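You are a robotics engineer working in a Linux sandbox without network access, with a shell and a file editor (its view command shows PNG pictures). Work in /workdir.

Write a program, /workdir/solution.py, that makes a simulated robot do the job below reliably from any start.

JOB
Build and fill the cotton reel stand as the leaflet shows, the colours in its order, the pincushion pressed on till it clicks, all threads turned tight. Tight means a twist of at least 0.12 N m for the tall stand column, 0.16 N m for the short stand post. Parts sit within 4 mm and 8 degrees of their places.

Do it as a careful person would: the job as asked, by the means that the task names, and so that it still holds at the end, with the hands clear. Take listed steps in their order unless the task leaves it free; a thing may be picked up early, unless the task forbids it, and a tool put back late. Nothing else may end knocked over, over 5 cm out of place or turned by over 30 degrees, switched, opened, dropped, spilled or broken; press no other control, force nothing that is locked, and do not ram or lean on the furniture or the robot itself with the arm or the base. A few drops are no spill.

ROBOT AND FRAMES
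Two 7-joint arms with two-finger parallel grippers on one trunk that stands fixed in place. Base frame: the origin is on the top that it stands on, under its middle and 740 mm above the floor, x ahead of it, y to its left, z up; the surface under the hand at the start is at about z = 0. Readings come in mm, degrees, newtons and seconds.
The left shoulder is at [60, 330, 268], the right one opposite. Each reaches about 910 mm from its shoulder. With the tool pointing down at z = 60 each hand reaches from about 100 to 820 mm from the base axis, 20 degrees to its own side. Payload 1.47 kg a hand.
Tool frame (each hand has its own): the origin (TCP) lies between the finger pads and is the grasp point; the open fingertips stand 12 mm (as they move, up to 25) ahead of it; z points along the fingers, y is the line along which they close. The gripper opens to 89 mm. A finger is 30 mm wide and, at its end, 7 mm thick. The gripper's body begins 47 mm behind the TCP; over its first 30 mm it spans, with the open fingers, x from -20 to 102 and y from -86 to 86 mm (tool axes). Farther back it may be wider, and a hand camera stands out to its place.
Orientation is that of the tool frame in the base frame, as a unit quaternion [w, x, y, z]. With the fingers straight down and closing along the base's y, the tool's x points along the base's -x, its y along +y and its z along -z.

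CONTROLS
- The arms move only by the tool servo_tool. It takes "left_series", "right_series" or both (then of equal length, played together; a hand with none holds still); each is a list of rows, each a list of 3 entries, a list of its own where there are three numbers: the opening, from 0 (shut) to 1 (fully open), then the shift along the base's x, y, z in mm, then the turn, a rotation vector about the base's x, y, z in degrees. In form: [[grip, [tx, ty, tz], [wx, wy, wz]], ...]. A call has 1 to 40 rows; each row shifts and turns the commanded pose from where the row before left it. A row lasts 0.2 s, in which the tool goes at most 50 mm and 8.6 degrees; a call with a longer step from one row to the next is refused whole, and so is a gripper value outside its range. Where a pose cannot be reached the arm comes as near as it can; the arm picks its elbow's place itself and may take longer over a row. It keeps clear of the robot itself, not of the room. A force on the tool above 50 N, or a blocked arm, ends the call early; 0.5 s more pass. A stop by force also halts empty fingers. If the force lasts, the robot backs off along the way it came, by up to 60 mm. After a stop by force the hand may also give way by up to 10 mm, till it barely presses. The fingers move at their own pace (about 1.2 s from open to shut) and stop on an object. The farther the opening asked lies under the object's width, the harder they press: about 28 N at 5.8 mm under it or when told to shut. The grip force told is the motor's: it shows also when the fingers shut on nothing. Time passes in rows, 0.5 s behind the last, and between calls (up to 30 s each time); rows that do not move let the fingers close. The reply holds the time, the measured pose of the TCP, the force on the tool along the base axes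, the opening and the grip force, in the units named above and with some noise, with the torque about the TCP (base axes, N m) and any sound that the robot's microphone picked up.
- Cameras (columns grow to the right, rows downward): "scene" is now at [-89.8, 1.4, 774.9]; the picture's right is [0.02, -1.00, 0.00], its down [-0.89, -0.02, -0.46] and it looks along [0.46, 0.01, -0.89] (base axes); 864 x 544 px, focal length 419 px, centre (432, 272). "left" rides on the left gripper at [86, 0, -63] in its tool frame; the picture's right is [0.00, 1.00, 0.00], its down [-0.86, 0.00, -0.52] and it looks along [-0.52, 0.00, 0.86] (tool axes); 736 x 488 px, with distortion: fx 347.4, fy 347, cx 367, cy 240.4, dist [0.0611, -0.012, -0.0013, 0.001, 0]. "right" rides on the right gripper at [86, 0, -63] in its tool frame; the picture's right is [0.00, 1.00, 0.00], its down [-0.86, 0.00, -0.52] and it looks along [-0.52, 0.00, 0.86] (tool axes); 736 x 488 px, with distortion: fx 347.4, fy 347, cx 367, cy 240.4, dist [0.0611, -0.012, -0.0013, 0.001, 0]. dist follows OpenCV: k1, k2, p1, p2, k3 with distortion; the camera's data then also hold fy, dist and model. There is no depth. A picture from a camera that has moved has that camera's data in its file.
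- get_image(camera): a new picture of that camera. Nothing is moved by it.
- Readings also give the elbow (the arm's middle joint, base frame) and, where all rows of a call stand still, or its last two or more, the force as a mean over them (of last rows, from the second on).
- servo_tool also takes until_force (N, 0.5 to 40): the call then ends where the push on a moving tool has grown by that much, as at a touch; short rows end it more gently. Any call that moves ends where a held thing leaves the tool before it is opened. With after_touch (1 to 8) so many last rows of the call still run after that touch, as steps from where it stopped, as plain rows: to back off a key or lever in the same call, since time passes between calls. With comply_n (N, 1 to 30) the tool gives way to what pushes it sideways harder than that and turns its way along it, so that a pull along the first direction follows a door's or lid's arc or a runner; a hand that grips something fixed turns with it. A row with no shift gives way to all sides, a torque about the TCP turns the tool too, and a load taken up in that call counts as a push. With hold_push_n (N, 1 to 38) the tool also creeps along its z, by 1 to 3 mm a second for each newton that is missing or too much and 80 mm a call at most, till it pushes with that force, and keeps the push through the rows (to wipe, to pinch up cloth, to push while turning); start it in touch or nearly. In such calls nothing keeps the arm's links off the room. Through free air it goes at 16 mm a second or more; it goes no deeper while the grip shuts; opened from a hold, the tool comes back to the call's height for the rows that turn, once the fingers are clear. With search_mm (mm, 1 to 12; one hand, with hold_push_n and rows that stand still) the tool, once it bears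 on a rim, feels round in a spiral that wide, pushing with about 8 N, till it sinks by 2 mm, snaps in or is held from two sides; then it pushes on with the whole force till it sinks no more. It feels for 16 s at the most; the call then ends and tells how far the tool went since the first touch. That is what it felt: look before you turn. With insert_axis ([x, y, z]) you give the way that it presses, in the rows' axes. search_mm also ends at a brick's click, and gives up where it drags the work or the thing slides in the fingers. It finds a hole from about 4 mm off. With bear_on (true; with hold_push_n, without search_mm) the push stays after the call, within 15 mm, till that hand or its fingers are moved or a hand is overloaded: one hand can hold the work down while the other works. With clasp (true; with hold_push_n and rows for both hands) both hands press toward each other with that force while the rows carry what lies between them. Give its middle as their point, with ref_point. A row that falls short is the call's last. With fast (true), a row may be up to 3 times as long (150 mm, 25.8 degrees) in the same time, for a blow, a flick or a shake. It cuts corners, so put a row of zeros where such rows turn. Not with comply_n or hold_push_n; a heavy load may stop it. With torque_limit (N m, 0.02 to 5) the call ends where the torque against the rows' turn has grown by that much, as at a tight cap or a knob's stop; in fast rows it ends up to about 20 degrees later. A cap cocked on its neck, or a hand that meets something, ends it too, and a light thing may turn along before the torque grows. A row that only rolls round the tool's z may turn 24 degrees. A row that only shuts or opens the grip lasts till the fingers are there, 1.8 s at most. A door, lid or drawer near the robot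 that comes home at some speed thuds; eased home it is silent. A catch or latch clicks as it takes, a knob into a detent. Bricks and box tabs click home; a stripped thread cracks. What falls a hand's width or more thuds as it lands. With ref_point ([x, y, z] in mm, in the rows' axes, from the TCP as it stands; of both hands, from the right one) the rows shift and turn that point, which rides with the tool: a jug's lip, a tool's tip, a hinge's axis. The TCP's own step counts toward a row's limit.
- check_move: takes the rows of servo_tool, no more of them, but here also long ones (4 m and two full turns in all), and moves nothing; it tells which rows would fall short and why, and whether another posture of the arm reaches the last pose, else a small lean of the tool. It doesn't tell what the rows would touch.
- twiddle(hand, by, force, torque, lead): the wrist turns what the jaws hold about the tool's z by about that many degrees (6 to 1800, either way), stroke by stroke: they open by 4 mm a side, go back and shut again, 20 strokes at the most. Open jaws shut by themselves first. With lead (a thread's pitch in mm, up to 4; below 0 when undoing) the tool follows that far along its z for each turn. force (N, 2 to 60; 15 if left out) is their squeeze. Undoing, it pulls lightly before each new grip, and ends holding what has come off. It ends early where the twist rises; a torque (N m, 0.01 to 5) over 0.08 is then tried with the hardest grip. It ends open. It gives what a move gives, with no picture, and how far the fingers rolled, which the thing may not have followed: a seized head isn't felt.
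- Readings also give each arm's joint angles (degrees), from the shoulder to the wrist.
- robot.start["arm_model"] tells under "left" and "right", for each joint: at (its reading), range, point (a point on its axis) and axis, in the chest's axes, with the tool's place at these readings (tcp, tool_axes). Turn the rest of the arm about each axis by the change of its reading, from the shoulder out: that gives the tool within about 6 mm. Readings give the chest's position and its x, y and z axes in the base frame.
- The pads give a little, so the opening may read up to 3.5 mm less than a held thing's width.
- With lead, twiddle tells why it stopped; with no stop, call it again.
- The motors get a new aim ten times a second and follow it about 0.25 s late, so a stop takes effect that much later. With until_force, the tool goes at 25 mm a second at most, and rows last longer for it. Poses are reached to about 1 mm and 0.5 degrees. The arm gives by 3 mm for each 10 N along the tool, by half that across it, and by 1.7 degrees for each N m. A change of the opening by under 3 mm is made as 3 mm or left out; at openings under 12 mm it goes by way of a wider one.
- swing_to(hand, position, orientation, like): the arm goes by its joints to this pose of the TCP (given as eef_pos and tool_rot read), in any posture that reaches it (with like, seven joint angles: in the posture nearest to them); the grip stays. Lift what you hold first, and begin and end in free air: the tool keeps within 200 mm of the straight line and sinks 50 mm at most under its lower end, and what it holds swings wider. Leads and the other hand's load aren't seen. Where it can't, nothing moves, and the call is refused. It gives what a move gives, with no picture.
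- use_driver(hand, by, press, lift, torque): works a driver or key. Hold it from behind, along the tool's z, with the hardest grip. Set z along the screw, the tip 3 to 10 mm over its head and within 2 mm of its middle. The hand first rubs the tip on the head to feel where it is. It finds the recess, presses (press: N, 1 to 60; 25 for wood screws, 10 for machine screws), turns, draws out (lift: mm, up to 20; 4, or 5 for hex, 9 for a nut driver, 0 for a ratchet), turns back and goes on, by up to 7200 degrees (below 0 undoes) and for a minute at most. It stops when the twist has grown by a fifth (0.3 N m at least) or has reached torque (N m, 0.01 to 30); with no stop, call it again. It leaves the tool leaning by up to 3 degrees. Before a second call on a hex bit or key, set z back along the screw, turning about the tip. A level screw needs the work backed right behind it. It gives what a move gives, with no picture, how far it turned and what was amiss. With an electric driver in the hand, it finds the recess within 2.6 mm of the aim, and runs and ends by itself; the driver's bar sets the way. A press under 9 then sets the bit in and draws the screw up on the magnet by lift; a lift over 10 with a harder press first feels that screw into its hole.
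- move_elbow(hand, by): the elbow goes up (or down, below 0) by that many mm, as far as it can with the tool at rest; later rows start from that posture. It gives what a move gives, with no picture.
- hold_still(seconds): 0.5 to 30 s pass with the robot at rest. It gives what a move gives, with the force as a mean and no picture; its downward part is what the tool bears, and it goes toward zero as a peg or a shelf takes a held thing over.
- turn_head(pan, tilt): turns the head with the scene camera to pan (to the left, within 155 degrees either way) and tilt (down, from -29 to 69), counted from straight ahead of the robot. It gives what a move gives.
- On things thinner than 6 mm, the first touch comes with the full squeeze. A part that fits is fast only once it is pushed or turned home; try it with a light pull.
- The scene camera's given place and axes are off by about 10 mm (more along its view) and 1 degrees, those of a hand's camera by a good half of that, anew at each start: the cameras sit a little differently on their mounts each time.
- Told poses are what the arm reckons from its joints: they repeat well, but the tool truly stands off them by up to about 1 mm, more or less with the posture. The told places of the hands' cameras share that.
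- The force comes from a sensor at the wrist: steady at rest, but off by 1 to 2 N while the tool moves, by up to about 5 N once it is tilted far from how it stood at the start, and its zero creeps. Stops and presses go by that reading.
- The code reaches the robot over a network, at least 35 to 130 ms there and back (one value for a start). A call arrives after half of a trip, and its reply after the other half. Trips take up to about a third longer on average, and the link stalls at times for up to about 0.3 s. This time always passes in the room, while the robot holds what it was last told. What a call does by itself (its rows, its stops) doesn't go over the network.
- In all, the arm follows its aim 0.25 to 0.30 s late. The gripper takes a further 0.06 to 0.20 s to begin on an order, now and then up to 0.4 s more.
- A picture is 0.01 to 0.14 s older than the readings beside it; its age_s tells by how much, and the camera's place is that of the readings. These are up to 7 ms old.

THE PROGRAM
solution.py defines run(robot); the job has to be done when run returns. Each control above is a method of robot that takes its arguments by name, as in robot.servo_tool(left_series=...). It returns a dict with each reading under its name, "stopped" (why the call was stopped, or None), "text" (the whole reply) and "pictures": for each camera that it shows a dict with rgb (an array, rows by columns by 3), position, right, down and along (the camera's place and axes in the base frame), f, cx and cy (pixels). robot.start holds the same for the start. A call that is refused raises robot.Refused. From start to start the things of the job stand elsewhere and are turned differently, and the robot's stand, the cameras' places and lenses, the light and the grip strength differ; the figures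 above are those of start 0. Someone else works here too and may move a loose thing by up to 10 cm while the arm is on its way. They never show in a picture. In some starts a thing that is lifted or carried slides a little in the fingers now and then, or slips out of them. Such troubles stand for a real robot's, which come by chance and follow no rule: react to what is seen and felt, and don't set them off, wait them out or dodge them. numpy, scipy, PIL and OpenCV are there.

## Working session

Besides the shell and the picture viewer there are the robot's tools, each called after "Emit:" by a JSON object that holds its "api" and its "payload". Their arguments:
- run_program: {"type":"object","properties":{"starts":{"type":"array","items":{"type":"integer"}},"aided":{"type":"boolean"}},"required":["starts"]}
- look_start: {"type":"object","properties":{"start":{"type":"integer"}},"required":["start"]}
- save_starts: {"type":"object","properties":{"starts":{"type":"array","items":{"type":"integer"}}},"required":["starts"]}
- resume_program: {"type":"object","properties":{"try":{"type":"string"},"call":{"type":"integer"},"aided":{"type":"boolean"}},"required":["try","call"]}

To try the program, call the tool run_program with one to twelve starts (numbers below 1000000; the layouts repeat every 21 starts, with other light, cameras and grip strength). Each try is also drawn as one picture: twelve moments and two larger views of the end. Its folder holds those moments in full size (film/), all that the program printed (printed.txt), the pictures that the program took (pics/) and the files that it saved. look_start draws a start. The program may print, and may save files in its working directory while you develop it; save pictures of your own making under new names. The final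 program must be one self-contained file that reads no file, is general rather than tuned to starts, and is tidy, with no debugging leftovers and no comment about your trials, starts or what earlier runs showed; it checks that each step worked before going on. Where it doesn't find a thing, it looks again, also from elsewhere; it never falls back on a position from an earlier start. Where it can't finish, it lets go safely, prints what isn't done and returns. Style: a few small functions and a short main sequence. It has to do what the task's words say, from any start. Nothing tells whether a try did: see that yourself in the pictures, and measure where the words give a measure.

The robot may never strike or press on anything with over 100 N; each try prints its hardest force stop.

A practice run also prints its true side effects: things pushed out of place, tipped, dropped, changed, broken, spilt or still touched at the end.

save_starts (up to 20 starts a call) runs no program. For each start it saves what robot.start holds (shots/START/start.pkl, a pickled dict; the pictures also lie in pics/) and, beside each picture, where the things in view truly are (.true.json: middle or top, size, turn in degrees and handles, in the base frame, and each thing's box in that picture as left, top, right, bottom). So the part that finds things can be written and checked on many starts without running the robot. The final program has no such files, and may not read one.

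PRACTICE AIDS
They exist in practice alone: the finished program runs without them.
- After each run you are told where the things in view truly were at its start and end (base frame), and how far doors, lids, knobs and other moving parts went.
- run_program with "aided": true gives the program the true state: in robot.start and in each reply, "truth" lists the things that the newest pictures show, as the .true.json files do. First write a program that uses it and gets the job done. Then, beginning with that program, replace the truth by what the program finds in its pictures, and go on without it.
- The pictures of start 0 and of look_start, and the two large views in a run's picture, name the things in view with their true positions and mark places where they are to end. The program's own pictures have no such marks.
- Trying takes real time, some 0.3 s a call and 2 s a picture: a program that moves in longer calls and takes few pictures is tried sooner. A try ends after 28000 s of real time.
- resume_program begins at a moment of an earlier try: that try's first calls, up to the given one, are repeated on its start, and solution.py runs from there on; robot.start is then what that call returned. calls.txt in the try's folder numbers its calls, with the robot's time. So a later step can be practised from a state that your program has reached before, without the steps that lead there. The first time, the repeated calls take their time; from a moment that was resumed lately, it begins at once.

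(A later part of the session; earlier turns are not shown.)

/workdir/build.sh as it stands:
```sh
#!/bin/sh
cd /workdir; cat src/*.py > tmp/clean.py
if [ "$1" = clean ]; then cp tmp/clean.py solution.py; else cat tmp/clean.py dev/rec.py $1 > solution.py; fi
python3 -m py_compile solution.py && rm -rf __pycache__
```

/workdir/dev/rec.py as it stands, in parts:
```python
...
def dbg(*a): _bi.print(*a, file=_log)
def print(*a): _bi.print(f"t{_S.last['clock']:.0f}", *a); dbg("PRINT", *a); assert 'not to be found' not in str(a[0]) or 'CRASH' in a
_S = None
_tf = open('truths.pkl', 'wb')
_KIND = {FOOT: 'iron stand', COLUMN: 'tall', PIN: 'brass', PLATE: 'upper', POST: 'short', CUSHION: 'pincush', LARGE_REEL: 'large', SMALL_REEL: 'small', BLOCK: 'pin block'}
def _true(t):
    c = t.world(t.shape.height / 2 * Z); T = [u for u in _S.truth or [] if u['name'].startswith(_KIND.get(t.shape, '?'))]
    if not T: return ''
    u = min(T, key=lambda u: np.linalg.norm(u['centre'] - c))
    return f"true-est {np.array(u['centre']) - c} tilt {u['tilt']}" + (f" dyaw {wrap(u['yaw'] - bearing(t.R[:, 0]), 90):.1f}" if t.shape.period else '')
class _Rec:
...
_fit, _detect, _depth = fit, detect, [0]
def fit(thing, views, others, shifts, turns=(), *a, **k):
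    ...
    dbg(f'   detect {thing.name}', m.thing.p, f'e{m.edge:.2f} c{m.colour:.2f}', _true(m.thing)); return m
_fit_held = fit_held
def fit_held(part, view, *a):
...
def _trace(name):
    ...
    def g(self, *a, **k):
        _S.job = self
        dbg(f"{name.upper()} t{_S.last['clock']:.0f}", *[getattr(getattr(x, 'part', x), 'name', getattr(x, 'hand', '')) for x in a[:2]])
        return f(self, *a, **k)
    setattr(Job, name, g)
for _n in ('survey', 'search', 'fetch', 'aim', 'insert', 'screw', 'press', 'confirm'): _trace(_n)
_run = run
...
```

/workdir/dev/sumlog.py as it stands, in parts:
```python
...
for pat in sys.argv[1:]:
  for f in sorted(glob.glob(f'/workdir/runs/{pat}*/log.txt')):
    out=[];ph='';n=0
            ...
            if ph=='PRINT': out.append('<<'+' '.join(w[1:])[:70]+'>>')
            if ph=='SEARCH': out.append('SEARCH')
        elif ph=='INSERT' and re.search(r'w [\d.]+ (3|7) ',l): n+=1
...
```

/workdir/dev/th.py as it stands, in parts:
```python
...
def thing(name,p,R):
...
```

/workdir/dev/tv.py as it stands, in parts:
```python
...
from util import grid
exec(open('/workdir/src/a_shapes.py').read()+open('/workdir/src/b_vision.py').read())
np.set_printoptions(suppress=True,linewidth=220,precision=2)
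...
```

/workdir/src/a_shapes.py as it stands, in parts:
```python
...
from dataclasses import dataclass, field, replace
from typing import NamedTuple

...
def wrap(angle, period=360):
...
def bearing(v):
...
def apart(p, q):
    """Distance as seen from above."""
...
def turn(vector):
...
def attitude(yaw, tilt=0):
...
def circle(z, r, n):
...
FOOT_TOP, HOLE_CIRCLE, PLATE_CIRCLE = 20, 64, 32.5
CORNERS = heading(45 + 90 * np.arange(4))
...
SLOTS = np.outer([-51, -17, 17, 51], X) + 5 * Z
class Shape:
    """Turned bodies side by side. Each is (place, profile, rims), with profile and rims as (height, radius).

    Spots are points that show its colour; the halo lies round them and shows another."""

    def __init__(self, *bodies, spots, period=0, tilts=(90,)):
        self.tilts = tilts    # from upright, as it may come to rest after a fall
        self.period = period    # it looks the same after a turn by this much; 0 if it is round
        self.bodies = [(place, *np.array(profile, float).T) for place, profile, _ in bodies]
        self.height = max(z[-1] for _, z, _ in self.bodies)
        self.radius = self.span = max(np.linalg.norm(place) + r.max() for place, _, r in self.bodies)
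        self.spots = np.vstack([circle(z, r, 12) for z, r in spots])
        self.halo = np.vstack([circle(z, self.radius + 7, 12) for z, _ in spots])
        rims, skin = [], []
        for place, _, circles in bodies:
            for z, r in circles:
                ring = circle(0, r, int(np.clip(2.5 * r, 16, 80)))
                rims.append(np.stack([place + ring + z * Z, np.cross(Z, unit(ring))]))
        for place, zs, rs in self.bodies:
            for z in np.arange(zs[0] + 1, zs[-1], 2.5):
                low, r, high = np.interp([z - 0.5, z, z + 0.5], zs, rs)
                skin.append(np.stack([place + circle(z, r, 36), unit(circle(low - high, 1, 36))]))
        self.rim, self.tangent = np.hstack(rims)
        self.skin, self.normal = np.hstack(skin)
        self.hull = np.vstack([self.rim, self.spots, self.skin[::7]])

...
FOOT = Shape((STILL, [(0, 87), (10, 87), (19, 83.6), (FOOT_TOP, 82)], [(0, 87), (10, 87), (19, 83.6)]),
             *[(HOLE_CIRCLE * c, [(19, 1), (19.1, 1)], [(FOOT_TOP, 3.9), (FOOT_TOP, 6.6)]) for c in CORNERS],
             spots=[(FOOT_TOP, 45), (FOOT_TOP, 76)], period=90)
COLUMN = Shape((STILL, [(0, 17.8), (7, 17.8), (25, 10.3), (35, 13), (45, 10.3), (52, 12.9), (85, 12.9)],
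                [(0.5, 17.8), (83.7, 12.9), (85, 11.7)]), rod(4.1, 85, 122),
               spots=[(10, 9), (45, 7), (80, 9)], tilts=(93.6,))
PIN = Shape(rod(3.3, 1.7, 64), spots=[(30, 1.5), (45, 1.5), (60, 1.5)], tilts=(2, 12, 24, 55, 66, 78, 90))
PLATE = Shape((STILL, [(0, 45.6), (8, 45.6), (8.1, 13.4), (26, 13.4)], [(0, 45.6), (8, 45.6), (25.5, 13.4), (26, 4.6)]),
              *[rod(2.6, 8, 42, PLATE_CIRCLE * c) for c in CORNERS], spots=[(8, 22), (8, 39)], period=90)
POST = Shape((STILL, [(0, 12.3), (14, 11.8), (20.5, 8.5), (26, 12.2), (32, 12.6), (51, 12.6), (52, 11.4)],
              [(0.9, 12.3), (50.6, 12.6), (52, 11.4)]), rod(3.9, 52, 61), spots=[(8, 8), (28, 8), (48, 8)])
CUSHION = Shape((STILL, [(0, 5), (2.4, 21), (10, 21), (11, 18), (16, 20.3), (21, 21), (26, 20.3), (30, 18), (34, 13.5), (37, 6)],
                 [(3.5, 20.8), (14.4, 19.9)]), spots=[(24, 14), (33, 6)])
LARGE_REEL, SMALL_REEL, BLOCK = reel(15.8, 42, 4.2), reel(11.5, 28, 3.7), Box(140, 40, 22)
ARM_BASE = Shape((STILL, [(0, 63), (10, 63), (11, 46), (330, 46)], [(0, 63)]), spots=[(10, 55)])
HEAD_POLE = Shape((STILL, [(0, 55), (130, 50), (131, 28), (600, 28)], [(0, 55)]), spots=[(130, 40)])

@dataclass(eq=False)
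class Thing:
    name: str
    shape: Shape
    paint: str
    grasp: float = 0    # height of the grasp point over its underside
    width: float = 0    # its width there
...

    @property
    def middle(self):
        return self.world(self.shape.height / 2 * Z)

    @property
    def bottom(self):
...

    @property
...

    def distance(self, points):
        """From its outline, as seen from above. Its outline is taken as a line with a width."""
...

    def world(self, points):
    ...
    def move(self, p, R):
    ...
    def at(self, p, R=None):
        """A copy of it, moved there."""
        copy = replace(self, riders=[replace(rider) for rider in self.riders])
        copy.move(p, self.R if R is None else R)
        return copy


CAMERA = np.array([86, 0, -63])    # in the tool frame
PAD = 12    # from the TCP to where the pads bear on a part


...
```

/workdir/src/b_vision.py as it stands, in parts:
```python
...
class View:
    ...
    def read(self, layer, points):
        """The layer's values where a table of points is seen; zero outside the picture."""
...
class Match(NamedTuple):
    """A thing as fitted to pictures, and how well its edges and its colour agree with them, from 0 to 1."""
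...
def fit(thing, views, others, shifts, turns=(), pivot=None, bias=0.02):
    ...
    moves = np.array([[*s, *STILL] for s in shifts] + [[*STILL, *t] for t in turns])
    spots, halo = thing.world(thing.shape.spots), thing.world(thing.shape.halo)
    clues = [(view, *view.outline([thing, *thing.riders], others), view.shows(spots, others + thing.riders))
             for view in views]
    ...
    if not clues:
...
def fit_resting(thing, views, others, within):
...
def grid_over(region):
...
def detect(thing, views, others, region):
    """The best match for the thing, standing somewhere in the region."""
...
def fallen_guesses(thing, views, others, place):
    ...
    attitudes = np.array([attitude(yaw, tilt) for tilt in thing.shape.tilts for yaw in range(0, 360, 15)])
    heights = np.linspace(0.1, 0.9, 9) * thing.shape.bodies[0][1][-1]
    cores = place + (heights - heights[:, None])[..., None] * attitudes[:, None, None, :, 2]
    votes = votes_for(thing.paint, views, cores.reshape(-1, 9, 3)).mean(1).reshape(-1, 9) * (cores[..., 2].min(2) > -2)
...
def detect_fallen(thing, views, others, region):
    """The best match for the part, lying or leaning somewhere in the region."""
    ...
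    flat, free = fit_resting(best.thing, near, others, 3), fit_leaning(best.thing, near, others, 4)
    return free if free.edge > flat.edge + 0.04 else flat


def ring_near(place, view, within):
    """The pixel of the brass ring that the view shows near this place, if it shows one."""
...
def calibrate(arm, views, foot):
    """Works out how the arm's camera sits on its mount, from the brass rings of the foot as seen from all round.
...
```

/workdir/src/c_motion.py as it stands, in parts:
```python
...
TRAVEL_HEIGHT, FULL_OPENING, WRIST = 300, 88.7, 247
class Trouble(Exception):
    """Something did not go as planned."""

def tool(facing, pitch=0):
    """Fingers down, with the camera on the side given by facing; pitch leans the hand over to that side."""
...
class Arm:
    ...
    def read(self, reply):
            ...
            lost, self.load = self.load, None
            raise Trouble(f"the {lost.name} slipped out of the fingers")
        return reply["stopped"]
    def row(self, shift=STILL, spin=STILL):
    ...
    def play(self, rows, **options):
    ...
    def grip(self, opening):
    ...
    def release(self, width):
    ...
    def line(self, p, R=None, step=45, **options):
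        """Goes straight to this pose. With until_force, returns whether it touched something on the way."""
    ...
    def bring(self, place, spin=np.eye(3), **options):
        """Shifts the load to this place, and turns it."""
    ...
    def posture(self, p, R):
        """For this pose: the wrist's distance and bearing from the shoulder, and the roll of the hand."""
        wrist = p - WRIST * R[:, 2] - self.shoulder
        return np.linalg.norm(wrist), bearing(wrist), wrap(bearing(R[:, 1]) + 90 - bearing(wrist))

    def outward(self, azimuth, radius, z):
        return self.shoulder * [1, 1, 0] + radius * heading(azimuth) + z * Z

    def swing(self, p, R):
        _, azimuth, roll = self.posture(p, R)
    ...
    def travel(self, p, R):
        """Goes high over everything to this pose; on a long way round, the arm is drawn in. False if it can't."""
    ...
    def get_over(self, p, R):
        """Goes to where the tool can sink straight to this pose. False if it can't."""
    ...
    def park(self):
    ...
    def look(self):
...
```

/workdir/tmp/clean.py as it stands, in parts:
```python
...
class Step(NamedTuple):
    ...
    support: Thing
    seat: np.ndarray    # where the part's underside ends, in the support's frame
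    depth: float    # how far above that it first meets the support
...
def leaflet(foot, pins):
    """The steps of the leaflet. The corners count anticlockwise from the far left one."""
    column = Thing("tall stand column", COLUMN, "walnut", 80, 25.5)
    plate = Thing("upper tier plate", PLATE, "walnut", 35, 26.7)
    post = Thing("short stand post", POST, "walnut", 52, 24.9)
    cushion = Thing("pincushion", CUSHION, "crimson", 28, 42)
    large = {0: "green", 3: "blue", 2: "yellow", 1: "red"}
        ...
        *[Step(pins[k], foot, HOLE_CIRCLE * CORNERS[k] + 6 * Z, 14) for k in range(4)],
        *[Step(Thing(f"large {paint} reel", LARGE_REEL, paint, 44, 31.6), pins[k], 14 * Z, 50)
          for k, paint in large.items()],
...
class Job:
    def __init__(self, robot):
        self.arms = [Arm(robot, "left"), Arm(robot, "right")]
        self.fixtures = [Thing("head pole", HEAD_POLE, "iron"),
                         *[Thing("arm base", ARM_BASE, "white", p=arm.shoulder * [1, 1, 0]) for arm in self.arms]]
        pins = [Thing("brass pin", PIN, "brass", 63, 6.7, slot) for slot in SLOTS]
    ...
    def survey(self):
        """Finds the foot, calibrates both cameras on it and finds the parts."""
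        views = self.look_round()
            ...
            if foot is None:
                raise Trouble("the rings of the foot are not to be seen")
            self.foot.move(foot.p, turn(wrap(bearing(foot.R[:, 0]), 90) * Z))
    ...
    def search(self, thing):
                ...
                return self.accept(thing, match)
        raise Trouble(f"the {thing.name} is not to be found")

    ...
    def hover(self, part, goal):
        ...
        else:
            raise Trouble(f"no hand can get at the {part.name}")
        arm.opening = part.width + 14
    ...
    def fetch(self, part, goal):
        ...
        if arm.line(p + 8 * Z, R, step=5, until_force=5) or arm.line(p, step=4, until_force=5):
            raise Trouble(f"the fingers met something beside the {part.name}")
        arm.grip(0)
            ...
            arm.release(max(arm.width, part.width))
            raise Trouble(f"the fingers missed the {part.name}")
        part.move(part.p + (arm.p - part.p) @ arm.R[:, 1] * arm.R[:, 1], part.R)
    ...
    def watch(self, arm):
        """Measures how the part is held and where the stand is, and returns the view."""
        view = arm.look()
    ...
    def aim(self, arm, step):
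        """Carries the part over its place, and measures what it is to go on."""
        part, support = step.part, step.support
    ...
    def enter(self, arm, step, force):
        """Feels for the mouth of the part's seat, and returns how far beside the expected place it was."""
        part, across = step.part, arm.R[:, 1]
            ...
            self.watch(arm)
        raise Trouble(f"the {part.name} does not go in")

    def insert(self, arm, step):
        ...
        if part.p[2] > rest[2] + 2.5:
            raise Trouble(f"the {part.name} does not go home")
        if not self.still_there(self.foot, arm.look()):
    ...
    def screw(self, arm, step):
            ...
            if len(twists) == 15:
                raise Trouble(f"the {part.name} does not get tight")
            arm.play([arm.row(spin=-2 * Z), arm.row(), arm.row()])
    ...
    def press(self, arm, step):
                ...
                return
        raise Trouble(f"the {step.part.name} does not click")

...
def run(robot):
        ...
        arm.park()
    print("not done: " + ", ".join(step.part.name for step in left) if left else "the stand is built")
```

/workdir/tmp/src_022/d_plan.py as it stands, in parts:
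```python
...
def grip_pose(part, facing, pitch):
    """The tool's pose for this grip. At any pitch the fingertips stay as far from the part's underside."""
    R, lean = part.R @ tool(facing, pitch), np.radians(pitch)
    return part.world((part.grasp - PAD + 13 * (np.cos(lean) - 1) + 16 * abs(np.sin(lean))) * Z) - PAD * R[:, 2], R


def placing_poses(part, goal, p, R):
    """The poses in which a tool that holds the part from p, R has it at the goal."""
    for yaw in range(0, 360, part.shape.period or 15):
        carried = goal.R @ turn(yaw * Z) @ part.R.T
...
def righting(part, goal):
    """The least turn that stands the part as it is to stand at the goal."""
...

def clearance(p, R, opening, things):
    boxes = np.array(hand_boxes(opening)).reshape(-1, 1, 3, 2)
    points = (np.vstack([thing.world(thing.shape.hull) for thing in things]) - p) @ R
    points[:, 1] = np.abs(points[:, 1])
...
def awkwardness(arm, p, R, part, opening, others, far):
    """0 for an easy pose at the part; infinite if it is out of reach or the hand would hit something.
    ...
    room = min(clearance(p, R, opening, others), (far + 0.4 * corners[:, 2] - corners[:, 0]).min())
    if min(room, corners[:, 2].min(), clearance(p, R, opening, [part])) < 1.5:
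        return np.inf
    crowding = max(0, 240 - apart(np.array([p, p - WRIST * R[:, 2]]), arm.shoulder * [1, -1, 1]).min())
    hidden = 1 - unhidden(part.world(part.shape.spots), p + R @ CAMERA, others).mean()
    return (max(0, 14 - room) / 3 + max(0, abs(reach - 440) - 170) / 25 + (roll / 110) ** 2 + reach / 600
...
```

```bash
cd /workdir && python3 - <<'E'
def sub(f,a,b):
    s=open(f).read();assert a in s,(f,a);open(f,'w').write(s.replace(a,b,1))
f='src/a_shapes.py'
sub(f,'''        self.halo = np.vstack([circle(z, self.radius + 7, 12) for z, _ in spots])
''','''        self.halo = np.vstack([circle(z, self.radius + 7, 12) for z, _ in spots])
        self.core = np.outer(np.linspace(0.12, 0.88, 9), self.bodies[0][1][-1] * Z)
''')
sub(f,'''    Spots are points that show its colour; the halo lies round them and shows another."""''','''    Its colour shows at the spots, or along the core when it lies; the halo lies round them and shows another."""''')
sub(f,'''    def distance(self, points):''','''    @property
    def lying(self):
        return self.tilt > 40

    def distance(self, points):''')
sub(f,'''        copy.move(p, self.R if R is None else R)
        return copy
''','''        copy.move(p, self.R if R is None else R)
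        return copy

    def reversed(self):
        """A copy of a lying part, with its ends changed over."""
        return self.at(self.world(self.shape.height * Z), self.R * [1, -1, -1])
''')
f='src/b_vision.py'
sub(f,'''    spots, halo = thing.world(thing.shape.spots), thing.world(thing.shape.halo)
    clues''','''    spots, halo = thing.world(thing.shape.core if thing.lying else thing.shape.spots), thing.world(thing.shape.halo)
    clues''')
sub(f,'''    heights = np.linspace(0.1, 0.9, 9) * thing.shape.bodies[0][1][-1]
''','''    heights = thing.shape.core[:, 2]
''')
sub(f,'''def ring_near(''','''def find(thing, views, others, region):
    """The best match for the thing in the region, whether it stands or has fallen over."""
    match = Match(thing) if thing.shape is PIN else detect(thing, views, others, region)
    if match.sure or thing.shape.period:
        return match
    return max(match, detect_fallen(thing, views, others, region), key=lambda m: m.edge)


def ring_near(''')
sub(f,'''    return free if free.edge > flat.edge + 0.04 else flat
''','''    match = free if free.edge > flat.edge + 0.04 else flat
    return match._replace(thing=thing.at(match.thing.p, attitude(bearing(match.thing.R[:, 2]), match.thing.tilt)))
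''')
f='src/d_plan.py'
sub(f,'''    """The tool's pose for this grip. At any pitch the fingertips stay as far from the part's underside."""
    R, lean = part.R @ tool(facing, pitch), np.radians(pitch)
    return part.world((part.grasp - PAD + 13 * (np.cos(lean) - 1) + 16 * abs(np.sin(lean))) * Z) - PAD * R[:, 2], R
''','''    """The tool's pose for this grip. At any pitch the fingertips stay as far from the part's underside.

    A lying part is taken by the lower corners of the fingertips, which then just clear what it lies on."""
    R, sin, cos = part.R @ tool(facing, pitch), abs(np.sin(np.radians(pitch))), np.cos(np.radians(pitch))
    if not part.lying:
        return part.world((part.grasp - 25 + 16 * sin + 25 * cos) * Z) + PAD * np.sign(pitch) * sin * R[:, 0], R
    return None
''')
E
git diff --stat 2>/dev/null; sed -n 1,20p src/d_plan.py
```

```text
# ---------------------------------------------------------------- choosing how to hold a part


def grip_pose(part, facing, pitch):
    """The tool's pose for this grip. At any pitch the fingertips stay as far from the part's underside.

    A lying part is taken by the lower corners of the fingertips, which then just clear what it lies on."""
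    R, sin, cos = part.R @ tool(facing, pitch), abs(np.sin(np.radians(pitch))), np.cos(np.radians(pitch))
    if not part.lying:
        return part.world((part.grasp - 25 + 16 * sin + 25 * cos) * Z) + PAD * np.sign(pitch) * sin * R[:, 0], R
    return None


def placing_poses(part, goal, p, R):
    """The poses in which a tool that holds the part from p, R has it at the goal."""
    for yaw in range(0, 360, part.shape.period or 15):
        carried = goal.R @ turn(yaw * Z) @ part.R.T
        yield goal.p + carried @ (p - part.p), carried @ R
```

```bash
cd /workdir && python3 - <<'E'
def sub(f,a,b):
    s=open(f).read();assert a in s,(f,a);open(f,'w').write(s.replace(a,b,1))
f='src/d_plan.py'
s=open(f).read()
i,j=s.index('def grip_pose('),s.index('def placing_poses(')
s=s[:i]+'''class Grip(NamedTuple):
    cost: float
    arm: Arm
    part: Thing    # either end of a lying reel or pin may be taken as its top
    facing: float
    pitch: float


def ways_to_grip(part):
    """Each is the part, the pitch of the hand against its axis, the possible facings and a cost."""
    if part.lying:
        ends = [part, part.reversed()] if part.shape in (PIN, LARGE_REEL, SMALL_REEL) else [part]
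        return [(end, pitch, [180], pitch / 5) for end in ends for pitch in (30, 45, 90)]
    rate = 0.2 if part.shape in (LARGE_REEL, SMALL_REEL) else 0.6
    return [(part, pitch, range(0, 360, part.shape.period or 15), abs(pitch) * rate) for pitch in (0, 15, 30, -15)]


def grip_pose(part, facing, pitch):
    """The tool's pose for this grip. At any pitch the fingertips stay as far from a standing part's underside.

    A lying part is taken with the lower corners of the fingertips, which just clear what it lies on."""
    R, lean = part.R @ tool(facing, pitch), np.radians(pitch)
    if part.lying:
        return part.world(np.array([0.4 * part.width - 0.3, 0, part.grasp - 13])) - R @ [-16, 0, 25], R
    return part.world((part.grasp - PAD + 13 * (np.cos(lean) - 1) + 16 * abs(np.sin(lean))) * Z) - PAD * R[:, 2], R


def resting_poses(part, spot, yaw):
    """The part on the table at this spot: standing, then lying in various directions."""
    for R in [attitude(yaw)] + [attitude(way, part.shape.tilts[-1]) for way in range(0, 360, 60)]:
        rest = part.at(spot - part.shape.height / 2 * R[:, 2], R)
        yield rest.at(rest.p - rest.bottom * Z)


'''+s[j:]
s=s.replace('''    if min(room, corners[:, 2].min(), clearance(p, R, opening, [part])) < 1.5:
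        return np.inf
    crowding = max(0, 240 - apart(np.array([p, p - WRIST * R[:, 2]]), arm.shoulder * [1, -1, 1]).min())
''','''    wrist = p - WRIST * R[:, 2]
    if wrist[2] < 210:
        room = min(room, np.linalg.norm(hulls(others) - wrist, axis=1).min() - 110)
    if min(room, corners[:, 2].min() + 1, clearance(p, R, opening, [part])) < 1.5:
        return np.inf
    crowding = max(0, 240 - apart(np.array([p, wrist]), arm.shoulder * [1, -1, 1]).min())
''')
s=s.replace('''def clearance(p, R, opening, things):''','''def hulls(things):
    return np.vstack([thing.world(thing.shape.hull) for thing in things])


def clearance(p, R, opening, things):''').replace("(np.vstack([thing.world(thing.shape.hull) for thing in things]) - p) @ R","(hulls(things) - p) @ R")
open(f,'w').write(s)
f='src/a_shapes.py'
sub(f,'''@dataclass(eq=False)
class Thing:
    name: str
    shape: Shape
''','''@dataclass(eq=False)
class Thing:
    """A thing at some place. Its copies, at other places, count as the same thing."""
    name: str
    shape: Shape
''')
sub(f,'''    @property
    def middle(self):''','''    def __eq__(self, other):
        return self.name == other.name

    @property
    def middle(self):''')
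E
cat > src/e_job.py <<'E'


# ---------------------------------------------------------------- the job


class Step(NamedTuple):
    part: Thing
    support: Thing
    seat: np.ndarray    # where the part's underside ends, in the support's frame
    depth: float    # how far above that it first meets the support
    proud: float = 0    # how far above it the part rests till it is turned or pressed home
    twist: float = 0    # N m that make its thread tight


def leaflet(foot, pins):
    """The steps of the leaflet. The corners count anticlockwise from the far left one."""
    column = Thing("tall stand column", COLUMN, "walnut", 80, 25.5)
    plate = Thing("upper tier plate", PLATE, "walnut", 35, 26.7)
    post = Thing("short stand post", POST, "walnut", 52, 24.9)
    cushion = Thing("pincushion", CUSHION, "crimson", 28, 42)
    large = {0: "green", 3: "blue", 2: "yellow", 1: "red"}
    small = {0: "white", 3: "pink", 2: "white", 1: "pink"}
    return [
        Step(column, foot, FOOT_TOP * Z, 12, 4.6, 0.12),
        *[Step(pins[k], foot, HOLE_CIRCLE * CORNERS[k] + 6 * Z, 14) for k in range(4)],
        *[Step(Thing(f"large {paint} reel", LARGE_REEL, paint, 44, 31.6), pins[k], 14 * Z, 50)
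          for k, paint in large.items()],
        Step(plate, column, 85 * Z, 37),
        Step(post, column, 111.5 * Z, 10.5, 4.8, 0.16),
        *[Step(Thing(f"small {paint} reel {k // 2 + 1}", SMALL_REEL, paint, 34, 22.9), plate,
               PLATE_CIRCLE * CORNERS[k] + 8 * Z, 34) for k, paint in small.items()],
        Step(cushion, post, 52 * Z, 9, 1.2),
    ]


# Where to try in turn, along and across the camera's view, when a part lands beside its place.
FEELERS = np.array([(0, 0), (1.2, 0), (-1.2, 0), (0, 1.2), (0, -1.2), (1.8, 1), (-1.8, -1), (1.8, -1), (-1.8, 1)])


def around(place, within):
    return place[:2] - within, place[:2] + within


class Job:
    def __init__(self, robot):
        self.arms = [Arm(robot, "left"), Arm(robot, "right")]
        self.arm = self.arms[0]    # the one at work
        self.fixtures = [Thing("head pole", HEAD_POLE, "iron"),
                         *[Thing("arm base " + arm.hand, ARM_BASE, "white", p=arm.shoulder * [1, 1, 0])
                           for arm in self.arms]]
        pins = [Thing(f"brass pin {k + 1}", PIN, "brass", 63, 6.7, slot) for k, slot in enumerate(SLOTS)]
        self.foot, self.block = Thing("foot", FOOT, "iron"), Thing("pin block", BLOCK, "beech", riders=pins)
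        self.steps = leaflet(self.foot, pins[:])
        self.found, self.far, self.tried = [], 475, Counter()

    def others(self, *things):
        """All things whose places are known, but for these and their riders."""
        bases = self.fixtures + self.found + [arm.load for arm in self.arms if arm.load]
        return [thing for base in bases if base not in things for thing in (base, *base.riders) if thing not in things]

    def accept(self, thing, pose):
        thing.move(pose.p, pose.R)
        if thing not in self.others():
            self.found.append(thing)

    def forget(self, thing):
        for group in (self.found, self.block.riders, self.foot.riders):
            if thing in group:
                group.remove(thing)

    def use(self, arm):
        self.arm = arm
        for other in self.arms:
            if other is not arm:
                other.park()
        return arm

    # ------------------------------------------------------------ finding

    def look_round(self, turned=0, radius=410):
        views = []
        for arm, azimuths in zip(self.arms, ((-60, -12, 35), (35, -12, -60))):
            self.use(arm)
            for azimuth in (np.array(azimuths) + turned) * arm.side:
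                if arm.travel(arm.outward(azimuth, radius, 330), tool(azimuth, -15)):
                    views.append(arm.look())
        return views

    def look_closely(self, arm, place):
        """Views of the place from all round."""
        self.use(arm)
        place = np.minimum(place, [self.far - 100, np.inf, 0])
        azimuth = bearing(place - arm.shoulder)
        p = arm.outward(azimuth, np.clip(apart(place, arm.shoulder), 240, 530), 60 if self.foot.riders else 0)
        if arm.travel(p * [1, 1, 0] + TRAVEL_HEIGHT * Z, tool(azimuth - 110)):
            for roll, z, pitch in ((-110, 280, 0), (-55, 180, 0), (0, 260, -20), (0, 180, 0), (55, 180, 0),
                                   (110, 180, 0), (110, 280, 0)):
                arm.line(p + z * Z, tool(azimuth + roll, pitch))
                yield arm.look()

    def table(self):
        return (-40, self.foot.p[1] - 500), (570, self.foot.p[1] + 500)

    def survey(self):
        """Finds the foot, calibrates both cameras on it and finds the parts."""
        views = self.look_round()
        self.accept(self.foot, detect(self.foot, views, self.fixtures, ((60, -450), (480, 450))).thing)
        for arm in self.arms[::-1]:
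            views += self.look_closely(arm, self.foot.p)
            foot = calibrate(arm, [view for view in views if view.arm is arm], self.foot)
            if foot is None:
                raise Trouble("the rings of the foot are not to be seen")
            self.foot.move(foot.p, attitude(wrap(bearing(foot.R[:, 0]), 90)))
        parts = [step.part for step in self.steps if step.part.shape is not PIN]
        for thing in sorted([self.block, *parts], key=lambda t: -t.shape.span * t.shape.height):
            match = detect(thing, views, self.others(thing), self.table())
            if match.good:
                self.accept(thing, match.thing)
                self.far = max(self.far, thing.p[0] + thing.shape.radius + 20)

    def search(self, thing):
        """Looks for the thing all over the table; from close by as well, unless it plainly stands somewhere."""
        self.forget(thing)
        others, close = self.others(thing), []
        for turned, radius in ((0, 410), (20, 300), (-15, 500)):
            match = find(thing, self.look_round(turned, radius) + close, others, self.table())
            if match.edge > 0.15 and (match.thing.tilt > 1 or not match.sure):
                place = match.thing.middle
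                close = list(self.look_closely(min(self.arms, key=lambda arm: apart(arm.shoulder, place)), place))
                match = find(thing, close, others, around(place, 50)) if close else match
            if match.good:
                return self.accept(thing, match.thing)
        raise Trouble(f"the {thing.name} is not to be found")

    def measure(self, thing, view):
        """Measures the thing again. If it has been moved, finds it anew before raising Trouble."""
        others, before = self.others(thing), thing.p
        match = fit_resting(thing, [view], others, 5)
        seen = match.likely or (match := detect(thing, [view], others, around(before, 130))).sure
        if seen:
            self.accept(thing, match.thing)
        else:
            self.search(thing)
        if not seen or apart(thing.p, before) > 8:
            raise Trouble(f"the {thing.name} was not where it had been")

    # ------------------------------------------------------------ carrying

    def goal(self, step):
        lead = 2.5 if step.part.shape is PLATE else 0    # tightening the post takes the plate back by as much
        return step.part.at(step.support.world(step.seat), turn(lead * Z) @ self.foot.R)

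    def placings(self, arm, part, goal, p, R):
        """The cost and pose of each way in which the arm, holding the part from p, R, can set it at the goal."""
        others = self.others(part)
        poses = [(awkwardness(arm, *pose, goal, part.width + 9, others, self.far), *pose)
                 for pose in placing_poses(part, goal, p, R)]
        return sorted((pose for pose in poses if pose[0] < np.inf), key=lambda pose: pose[0])

    def grips(self, part, goal=None):
        """The grips with which an arm can take the part, and set it at the goal if one is given; the easiest first."""
        grips, others = [], self.others(part)
        for arm, (end, pitch, facings, cost) in product(self.arms, ways_to_grip(part)):
            cost += self.tried[part.name, arm, pitch] ** 2
            if goal:
                placings = pitch < 90 and self.placings(arm, end, goal, *grip_pose(end, facings[0], pitch))
                cost += placings[0][0] if placings else np.inf
            picks = [(awkwardness(arm, *grip_pose(end, facing, pitch), end, part.width + 14, others, self.far), facing)
                     for facing in facings if cost < np.inf]
            grips += [Grip(cost + pick, arm, end, facing, pitch) for pick, facing in sorted(picks)[:5]]
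        return sorted((grip for grip in grips if grip.cost < 100), key=lambda grip: grip.cost)

    def hover(self, part, grip):
        """Brings the hand down to just over the part, measuring it on the way. Returns the pose in which to grip."""
        grip.arm.opening = part.width + 14
        for height in (95, 35 if part.lying else max(35, part.shape.height - part.grasp + 32)):
            p, R = grip_pose(part, grip.facing, grip.pitch)
            grip.arm.line(p + height * (Z - 0.5 * part.lying * R[:, 2] * [1, 1, 0]), R)
            view = grip.arm.look()
            if part in self.block.riders:
                self.measure(self.block, view)
            self.measure(part, view)
        self.tried[part.name, grip.arm, grip.pitch] += 1
        return grip_pose(part, grip.facing, grip.pitch)

    def pick_up(self, part, grips):
        """Takes the part with the first of these grips that is in reach, and returns the arm; None if none is."""
        grip = next((g for g in grips if self.use(g.arm).get_over(*grip_pose(g.part, g.facing, g.pitch))), None)
        if grip is None:
            return None
        self.accept(part, grip.part)
        arm, (p, R) = grip.arm, self.hover(part, grip)
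        if arm.line(p + 8 * Z, R, step=5, until_force=5) or arm.line(p, step=4, until_force=5) and not part.lying:
            raise Trouble(f"the fingers met something beside the {part.name}")
        arm.grip(0)
        if abs(arm.width - part.width) > 3:
            arm.release(max(arm.width, part.width))
            raise Trouble(f"the fingers missed the {part.name}")
        part.move(part.p + (arm.p - part.p) @ arm.R[:, 1] * arm.R[:, 1], part.R)
        self.forget(part)
        arm.load = part
        arm.line(arm.p + 30 * Z, step=10)
        return arm

    def rests(self, arm, goal):
        """Poses on free spots of the table where the arm can leave its load; those handy for the goal first."""
        part, rests = arm.load, []
        spots = grid_over(((150, -240), (self.far - 60, 400)))[::12, ::12].reshape(-1, 3)
        room = np.min([other.distance(spots) for other in self.others(part)], 0)
        for spot in spots[np.argsort(0.1 * apart(spots, (goal.p + arm.p) / 2) - room.clip(0, 80))[:10]]:
            for rest in resting_poses(part, spot, bearing(goal.R[:, 0])):
                for cost, p, R in self.placings(arm, part, rest, arm.p, arm.R)[:1]:
                    rests.append((cost + min([grip.cost for grip in self.grips(rest, goal)] + [100]), p, R))
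        return [rest[1:] for rest in sorted(rests, key=lambda rest: rest[0])]

    def put_down(self, arm, goal):
        part = arm.load
        for p, R in self.rests(self.use(arm), goal):
            if arm.get_over(p, R):
                arm.line(p + 60 * Z, R)
                arm.line(p + 8 * Z, step=5, until_force=4) or arm.line(p - 8 * Z, step=2, until_force=3)
                arm.release(part.width)
                self.accept(part, part.at(part.p - part.bottom * Z, attitude(bearing(part.R[:, 1]) - 90, part.tilt)))
                return arm.line(arm.p + 30 * Z, step=15)
        raise Trouble(f"there is no room to put down the {part.name}")

    def fetch(self, part, goal):
        """Takes the part so that it can be set at the goal. Where no grip does that, lays it out better first."""
        holder = self.block if part in self.block.riders else part
        if holder not in self.found:
            self.search(holder)
        for _ in range(3):
            if arm := self.pick_up(part, self.grips(part, goal)):
                return arm
            if arm := self.pick_up(part, self.grips(part)):
                self.put_down(arm, goal)
        raise Trouble(f"no hand can get at the {part.name}")

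    # ------------------------------------------------------------ fitting

    def watch(self, arm):
        """Measures how the part is held and where the stand is, and returns the view."""
        view = arm.look()
        self.accept(arm.load, fit_held(arm.load, view, self.others(arm.load)).thing)
        self.measure(self.foot, view)
        return view

    def aim(self, arm, step):
        """Carries the part over its place, and measures what it is to go on."""
        part, support = step.part, step.support
        for _, p, R in self.placings(self.use(arm), part, self.goal(step), arm.p, arm.R):
            if arm.get_over(p, R):
                break
        else:
            self.put_down(arm, self.goal(step))
            raise Trouble(f"the {part.name} has to be gripped anew")
        arm.line(p + (step.depth + max(42, 2.8 * part.shape.radius)) * Z, R)
        view = self.watch(arm)
        if support is not self.foot:
            match = self.fit_seated(support, view)
            if match.edge > 0.27:
                self.accept(support, match.thing)

    def fit_seated(self, part, view):
        if part.shape is PIN:
            return fit(part, [view], self.others(part), [], [4 * X, 4 * Y])
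        return fit_resting(part, [view], self.others(part), 4)

    def enter(self, arm, step, force):
        """Feels for the mouth of the part's seat, and returns how far beside the expected place it was."""
        part, across = step.part, arm.R[:, 1]
        mouth = step.support.world(step.seat + step.depth * Z)
        for offset in FEELERS @ np.array([np.cross(Z, across), across]):
            arm.bring(mouth + offset + 14 * Z, righting(part, self.goal(step)))
            arm.bring(mouth + offset + 4 * Z, step=4)
            arm.bring(mouth + offset - 7 * Z, step=2, until_force=force)
            if part.p[2] < mouth[2] - 3:
                return offset
            arm.line(arm.p + 16 * Z, step=8)
            self.watch(arm)
        raise Trouble(f"the {part.name} does not go in")

    def insert(self, arm, step):
        part, force = step.part, 3 if step.part.shape is PIN else 7
        offset, rest = self.enter(arm, step, force), step.support.world(step.seat + step.proud * Z)
        for _ in range(3):
            if part.p[2] > rest[2] + 1.5:
                arm.bring(rest + offset - 4 * Z, step=4, until_force=force + 3)
        if part.p[2] > rest[2] + 2.5:
            raise Trouble(f"the {part.name} does not go home")
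        self.measure(self.foot, arm.look())

    def place(self, step):
        """Sets the part on its seat, and lets go of it."""
        arm = next((arm for arm in self.arms if arm.load), None) or self.fetch(step.part, self.goal(step))
        arm.sounds = ""
        try:
            self.aim(arm, step)
            self.insert(arm, step)
        except Slip:
            if not self.seen_in_place(arm, step, step.proud):
                raise
        arm.release(step.part.width)
        self.foot.riders.append(step.part)

    def recentre(self, arm, part):
        """Sets the open fingers straight round the part that rests on its seat."""
        arm.opening = part.width + 9
        arm.line(part.p + part.grasp * Z, tool(bearing(arm.R[:, 1]) + 90), step=5)

    def screw(self, arm, step):
        part = step.part
        self.recentre(arm, part)
        for _ in range(4):
            if arm.read(arm.robot.twiddle(hand=arm.hand, by=1800, force=20, torque=0.28, lead=1.25)):
                break
        slack, twists = arm.twist, []
        arm.grip(0)
        while len(twists) < 15 and (len(twists) < 4 or max(twists) < step.twist + 0.05):
            arm.play([arm.row(spin=-2 * Z), arm.row(), arm.row()])
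            twists.append(arm.twist - slack)
        arm.release(part.width)
        if max(twists) < step.twist + 0.05:
            raise Trouble(f"the {part.name} does not get tight")

    def press(self, arm, step):
        self.recentre(arm, step.part)
        arm.grip(0)
        for force in (26, 32, 38):
            arm.line(arm.p - 20 * Z, step=2, until_force=force)
            if "snap" in arm.sounds or "click" in arm.sounds:
                return arm.release(step.part.width)
        arm.release(step.part.width)
        raise Trouble(f"the {step.part.name} does not click")

    def glimpses(self, arm, place):
        """Draws the hand back, and gives views of the place: from there, then from other sides."""
        arm.line(arm.p + 30 * Z, step=15)
        arm.line(arm.p + 55 * Z)
        yield arm.look()
        facing = bearing(arm.R[:, 1]) + 90
        for turned in (90, -90, 180):
            if arm.travel(place * [1, 1, 0] + TRAVEL_HEIGHT * Z, tool(facing + turned)):
                yield arm.look()

    def seen_in_place(self, arm, step, proud=0):
        for view in self.glimpses(arm, self.goal(step).p):
            foot = fit_resting(self.foot, [view], self.others(self.foot), 5)
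            if foot.likely:
                self.accept(self.foot, foot.thing)
            goal = self.goal(step)
            match = self.fit_seated(goal.at(goal.p + proud * Z), view)
            if match.good:
                step.part.move(match.thing.p, match.thing.R)
                return True
        return False

    def do(self, step):
        if step.part not in self.foot.riders:
            self.place(step)
        if step.twist:
            self.screw(self.arm, step)
        elif step.proud:
            self.press(self.arm, step)
        self.forget(step.part)
        if not self.seen_in_place(self.arm, step):
            raise Trouble(f"the {step.part.name} is not in its place")
        self.foot.riders.append(step.part)

    def leave(self):
        """Puts down what is still held, and takes both hands clear."""
        for arm in self.arms:
            if arm.load:
                self.put_down(arm, self.foot.at(self.foot.p))
            arm.park()


def persist(action, *arguments, tries=7):
    for _ in range(tries):
        try:
            action(*arguments)
            return True
        except Trouble as trouble:
            print(trouble)
    return False


def run(robot):
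    job = Job(robot)
    left = job.steps[:]
    if persist(job.survey):
        while left and persist(job.do, left[0]):
            left.pop(0)
    persist(job.leave)
    print("not done: " + ", ".join(step.part.name for step in left) if left else "the stand is built")
E
python3 - <<'E'
def sub(f,a,b):
    f='/workdir/'+f;s=open(f).read();assert a in s,(f,a);open(f,'w').write(s.replace(a,b,1))
sub('src/a_shapes.py','from typing import','from itertools import product\nfrom typing import')
sub('src/c_motion.py','''def tool(''','''class Slip(Trouble):
    """A part has slipped out of the fingers."""


def tool(''')
sub('src/c_motion.py','raise Trouble(f"the {lost.name}','raise Slip(f"the {lost.name}')
sub('src/e_job.py','''            if arm.load:
                self.put_down(arm, self.foot.at(self.foot.p))
''','''            for step in self.steps:
                if step.part is arm.load:
                    self.put_down(arm, self.goal(step))
''')
sub('dev/rec.py',"('survey', 'search', 'fetch', 'aim', 'insert', 'screw', 'press', 'confirm')","('survey', 'search', 'fetch', 'aim', 'insert', 'screw', 'press', 'seen_in_place', 'put_down', 'hover')")
sub('dev/rec.py',"""        return f(self, *a, **k)
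""","""        if name == 'hover': dbg('   grip', a[1].arm.hand, 'cost %.1f' % a[1].cost, a[1].facing, a[1].pitch, 'tilt %.0f dir %.0f' % (a[0].tilt, bearing(a[0].R[:, 2])), a[0].middle)
        return f(self, *a, **k)
""")
sub('dev/rec.py',"_fit_held = fit_held","""_detect_fallen = detect_fallen
def detect_fallen(thing, *a, **k):
    _depth[0] += 1; m = _detect_fallen(thing, *a, **k); _depth[0] -= 1
    dbg(f'   fallen {thing.name}', m.thing.middle, 'tilt %.0f dir %.0f' % (m.thing.tilt, bearing(m.thing.R[:, 2])), f'e{m.edge:.2f} c{m.colour:.2f}', _true(m.thing)); return m
_fit_held = fit_held""")
sub('dev/rec.py',"if t.shape.period else '')","if t.shape.period else f\" ddir {wrap(u['yaw'] - bearing(t.R[:, 2]), 90):.0f}\" if t.lying else '')")
sub('dev/rec.py',"; assert 'not to be found' not in str(a[0]) or 'CRASH' in a","; _lost.append('not to be found' in str(a[0])); assert sum(_lost) < 2 or 'CRASH' in a")
sub('dev/rec.py',"_S = None\n","_S = None; _lost = []\n")
sub('dev/sumlog.py',"if ph=='SEARCH': out.append('SEARCH')","if ph in('SEARCH','PUT_DOWN'): out.append(ph)")
E
cat > dev/e12.py <<'E'

def experiment(robot):
    """From a scattered scene: find everything, then build what can be built."""
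    job = Job(robot); _S.job = job
    job.survey()
    for step in job.steps:
        if step.part.shape is PIN: job.forget(step.part)
    views = job.look_round() + job.look_round(20, 300)
    for step in sorted(job.steps, key=lambda s: -s.part.shape.radius):
        part = step.part
        m = find(part, views, job.others(part), job.table())
        job.forget(part)
        if m.good: job.accept(part, m.thing)
    del views
    for step in job.steps:
        if step.part.shape in (PLATE, CUSHION): break
        if step.part.tilt > 1: job.forget(step.part)
        if not persist(job.do, step, tries=3):
            print('GAVE UP', step.part.name); persist(job.leave, tries=2)
            if step.part.shape in (COLUMN, PIN): job.steps[:] = [s for s in job.steps if s.support is not step.part]
    job.leave()
E
./build.sh dev/e12.py; tail -2 runs/027_start35/calls.txt runs/027_start21/calls.txt runs/027_start25/calls.txt runs/027_start27/calls.txt
```

```text
tail: option used in invalid context -- 2
```

```bash
cd /workdir && for s in 21 25 27 35; do tail -n1 runs/027_start$s/calls.txt; done; python3 - <<'E'
f='/workdir/dev/e12.py';s=open(f).read()
s=s.replace("        if step.part.shape in (PLATE, CUSHION): break\n","        if step.part.shape is CUSHION or step.part.shape is PLATE and step.part not in job.found: break\n        if step.part.shape is LARGE_REEL and step.part not in job.found: continue\n")
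open(f,'w').write(s)
E
./build.sh dev/e12.py
```

```text
438 600.9 s swing_to
438 615.3 s swing_to
427 588.9 s swing_to
437 606.6 s swing_to
```

Emit:
{"api": "resume_program", "payload": {"try": "027_start21", "call": 438, "aided": true}}

```text
start 21: the program ran to its end; ended at 2007 s after 806 calls; force stops 0; side effects: none; picture: runs/028_start21/film.png
truly, at the start (base frame, mm): iron stand foot middle [271.0, -18.0, 16.0], turned -93.0 degrees; brass reel pin middle [352.0, 223.0, 37.0], turned 98.0 degrees; brass reel pin middle [357.0, 189.0, 37.0], turned 98.0 degrees; brass reel pin middle [362.0, 155.0, 37.0], turned 98.0 degrees; brass reel pin middle [367.0, 122.0, 37.0], turned 98.0 degrees; large cotton reel middle [145.0, 212.0, 21.0], turned 39.0 degrees; large cotton reel middle [267.0, 172.0, 21.0], turned -70.0 degrees; large cotton reel middle [103.0, -1.0, 21.0], turned -119.0 degrees; large cotton reel middle [372.0, 347.0, 21.0], turned -65.0 degrees; upper tier plate middle [442.0, 27.0, 21.0], turned -176.0 degrees; small cotton reel middle [349.0, -197.0, 14.0], turned 56.0 degrees; small cotton reel middle [305.0, -219.0, 14.0], turned 96.0 degrees; tall stand column middle [474.0, -240.0, 61.0], turned -83.0 degrees; pincushion middle [405.0, -311.0, 18.0], turned 98.0 degrees; pin block middle [359.0, 172.0, 11.0], turned -82.0 degrees; reel stand leaflet middle [620.0, -92.0, 133.0], turned -86.0 degrees
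truly, at the end (base frame, mm): iron stand foot middle [271.0, -18.0, 16.0], turned -93.0 degrees; large cotton reel middle [224.0, 242.0, 16.0], turned 136.0 degrees; large cotton reel middle [318.0, 24.0, 41.0], turned -63.0 degrees; large cotton reel middle [153.0, -32.0, 16.0], turned 174.0 degrees; large cotton reel middle [369.0, 276.0, 21.0], turned 89.0 degrees; upper tier plate middle [271.0, -18.0, 126.0], turned 177.0 degrees; small cotton reel middle [249.0, 7.0, 127.0], turned 131.0 degrees; small cotton reel middle [247.0, -40.0, 127.0], turned 134.0 degrees; small cotton reel middle [294.0, -42.0, 127.0], turned 64.0 degrees; small cotton reel middle [295.0, 4.0, 127.0], turned -114.0 degrees; tall stand column middle [271.0, -18.0, 81.0], turned -110.0 degrees; short stand post middle [271.0, -18.0, 162.0], turned 22.0 degrees; pincushion middle [406.0, -359.0, 19.0], turned -80.0 degrees
t1172 the fingers missed the brass pin 2
t1172 no hand can get at the brass pin 2
t1172 no hand can get at the brass pin 2
t1172 GAVE UP brass pin 2
t1301 the brass pin 3 slipped out of the fingers
t1364 no hand can get at the brass pin 3
t1364 no hand can get at the brass pin 3
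t1364 GAVE UP brass pin 3
t1470 the fingers missed the brass pin 4
t1484 the fingers missed the brass pin 4
t1498 the fingers missed the brass pin 4
t1498 GAVE UP brass pin 4
```

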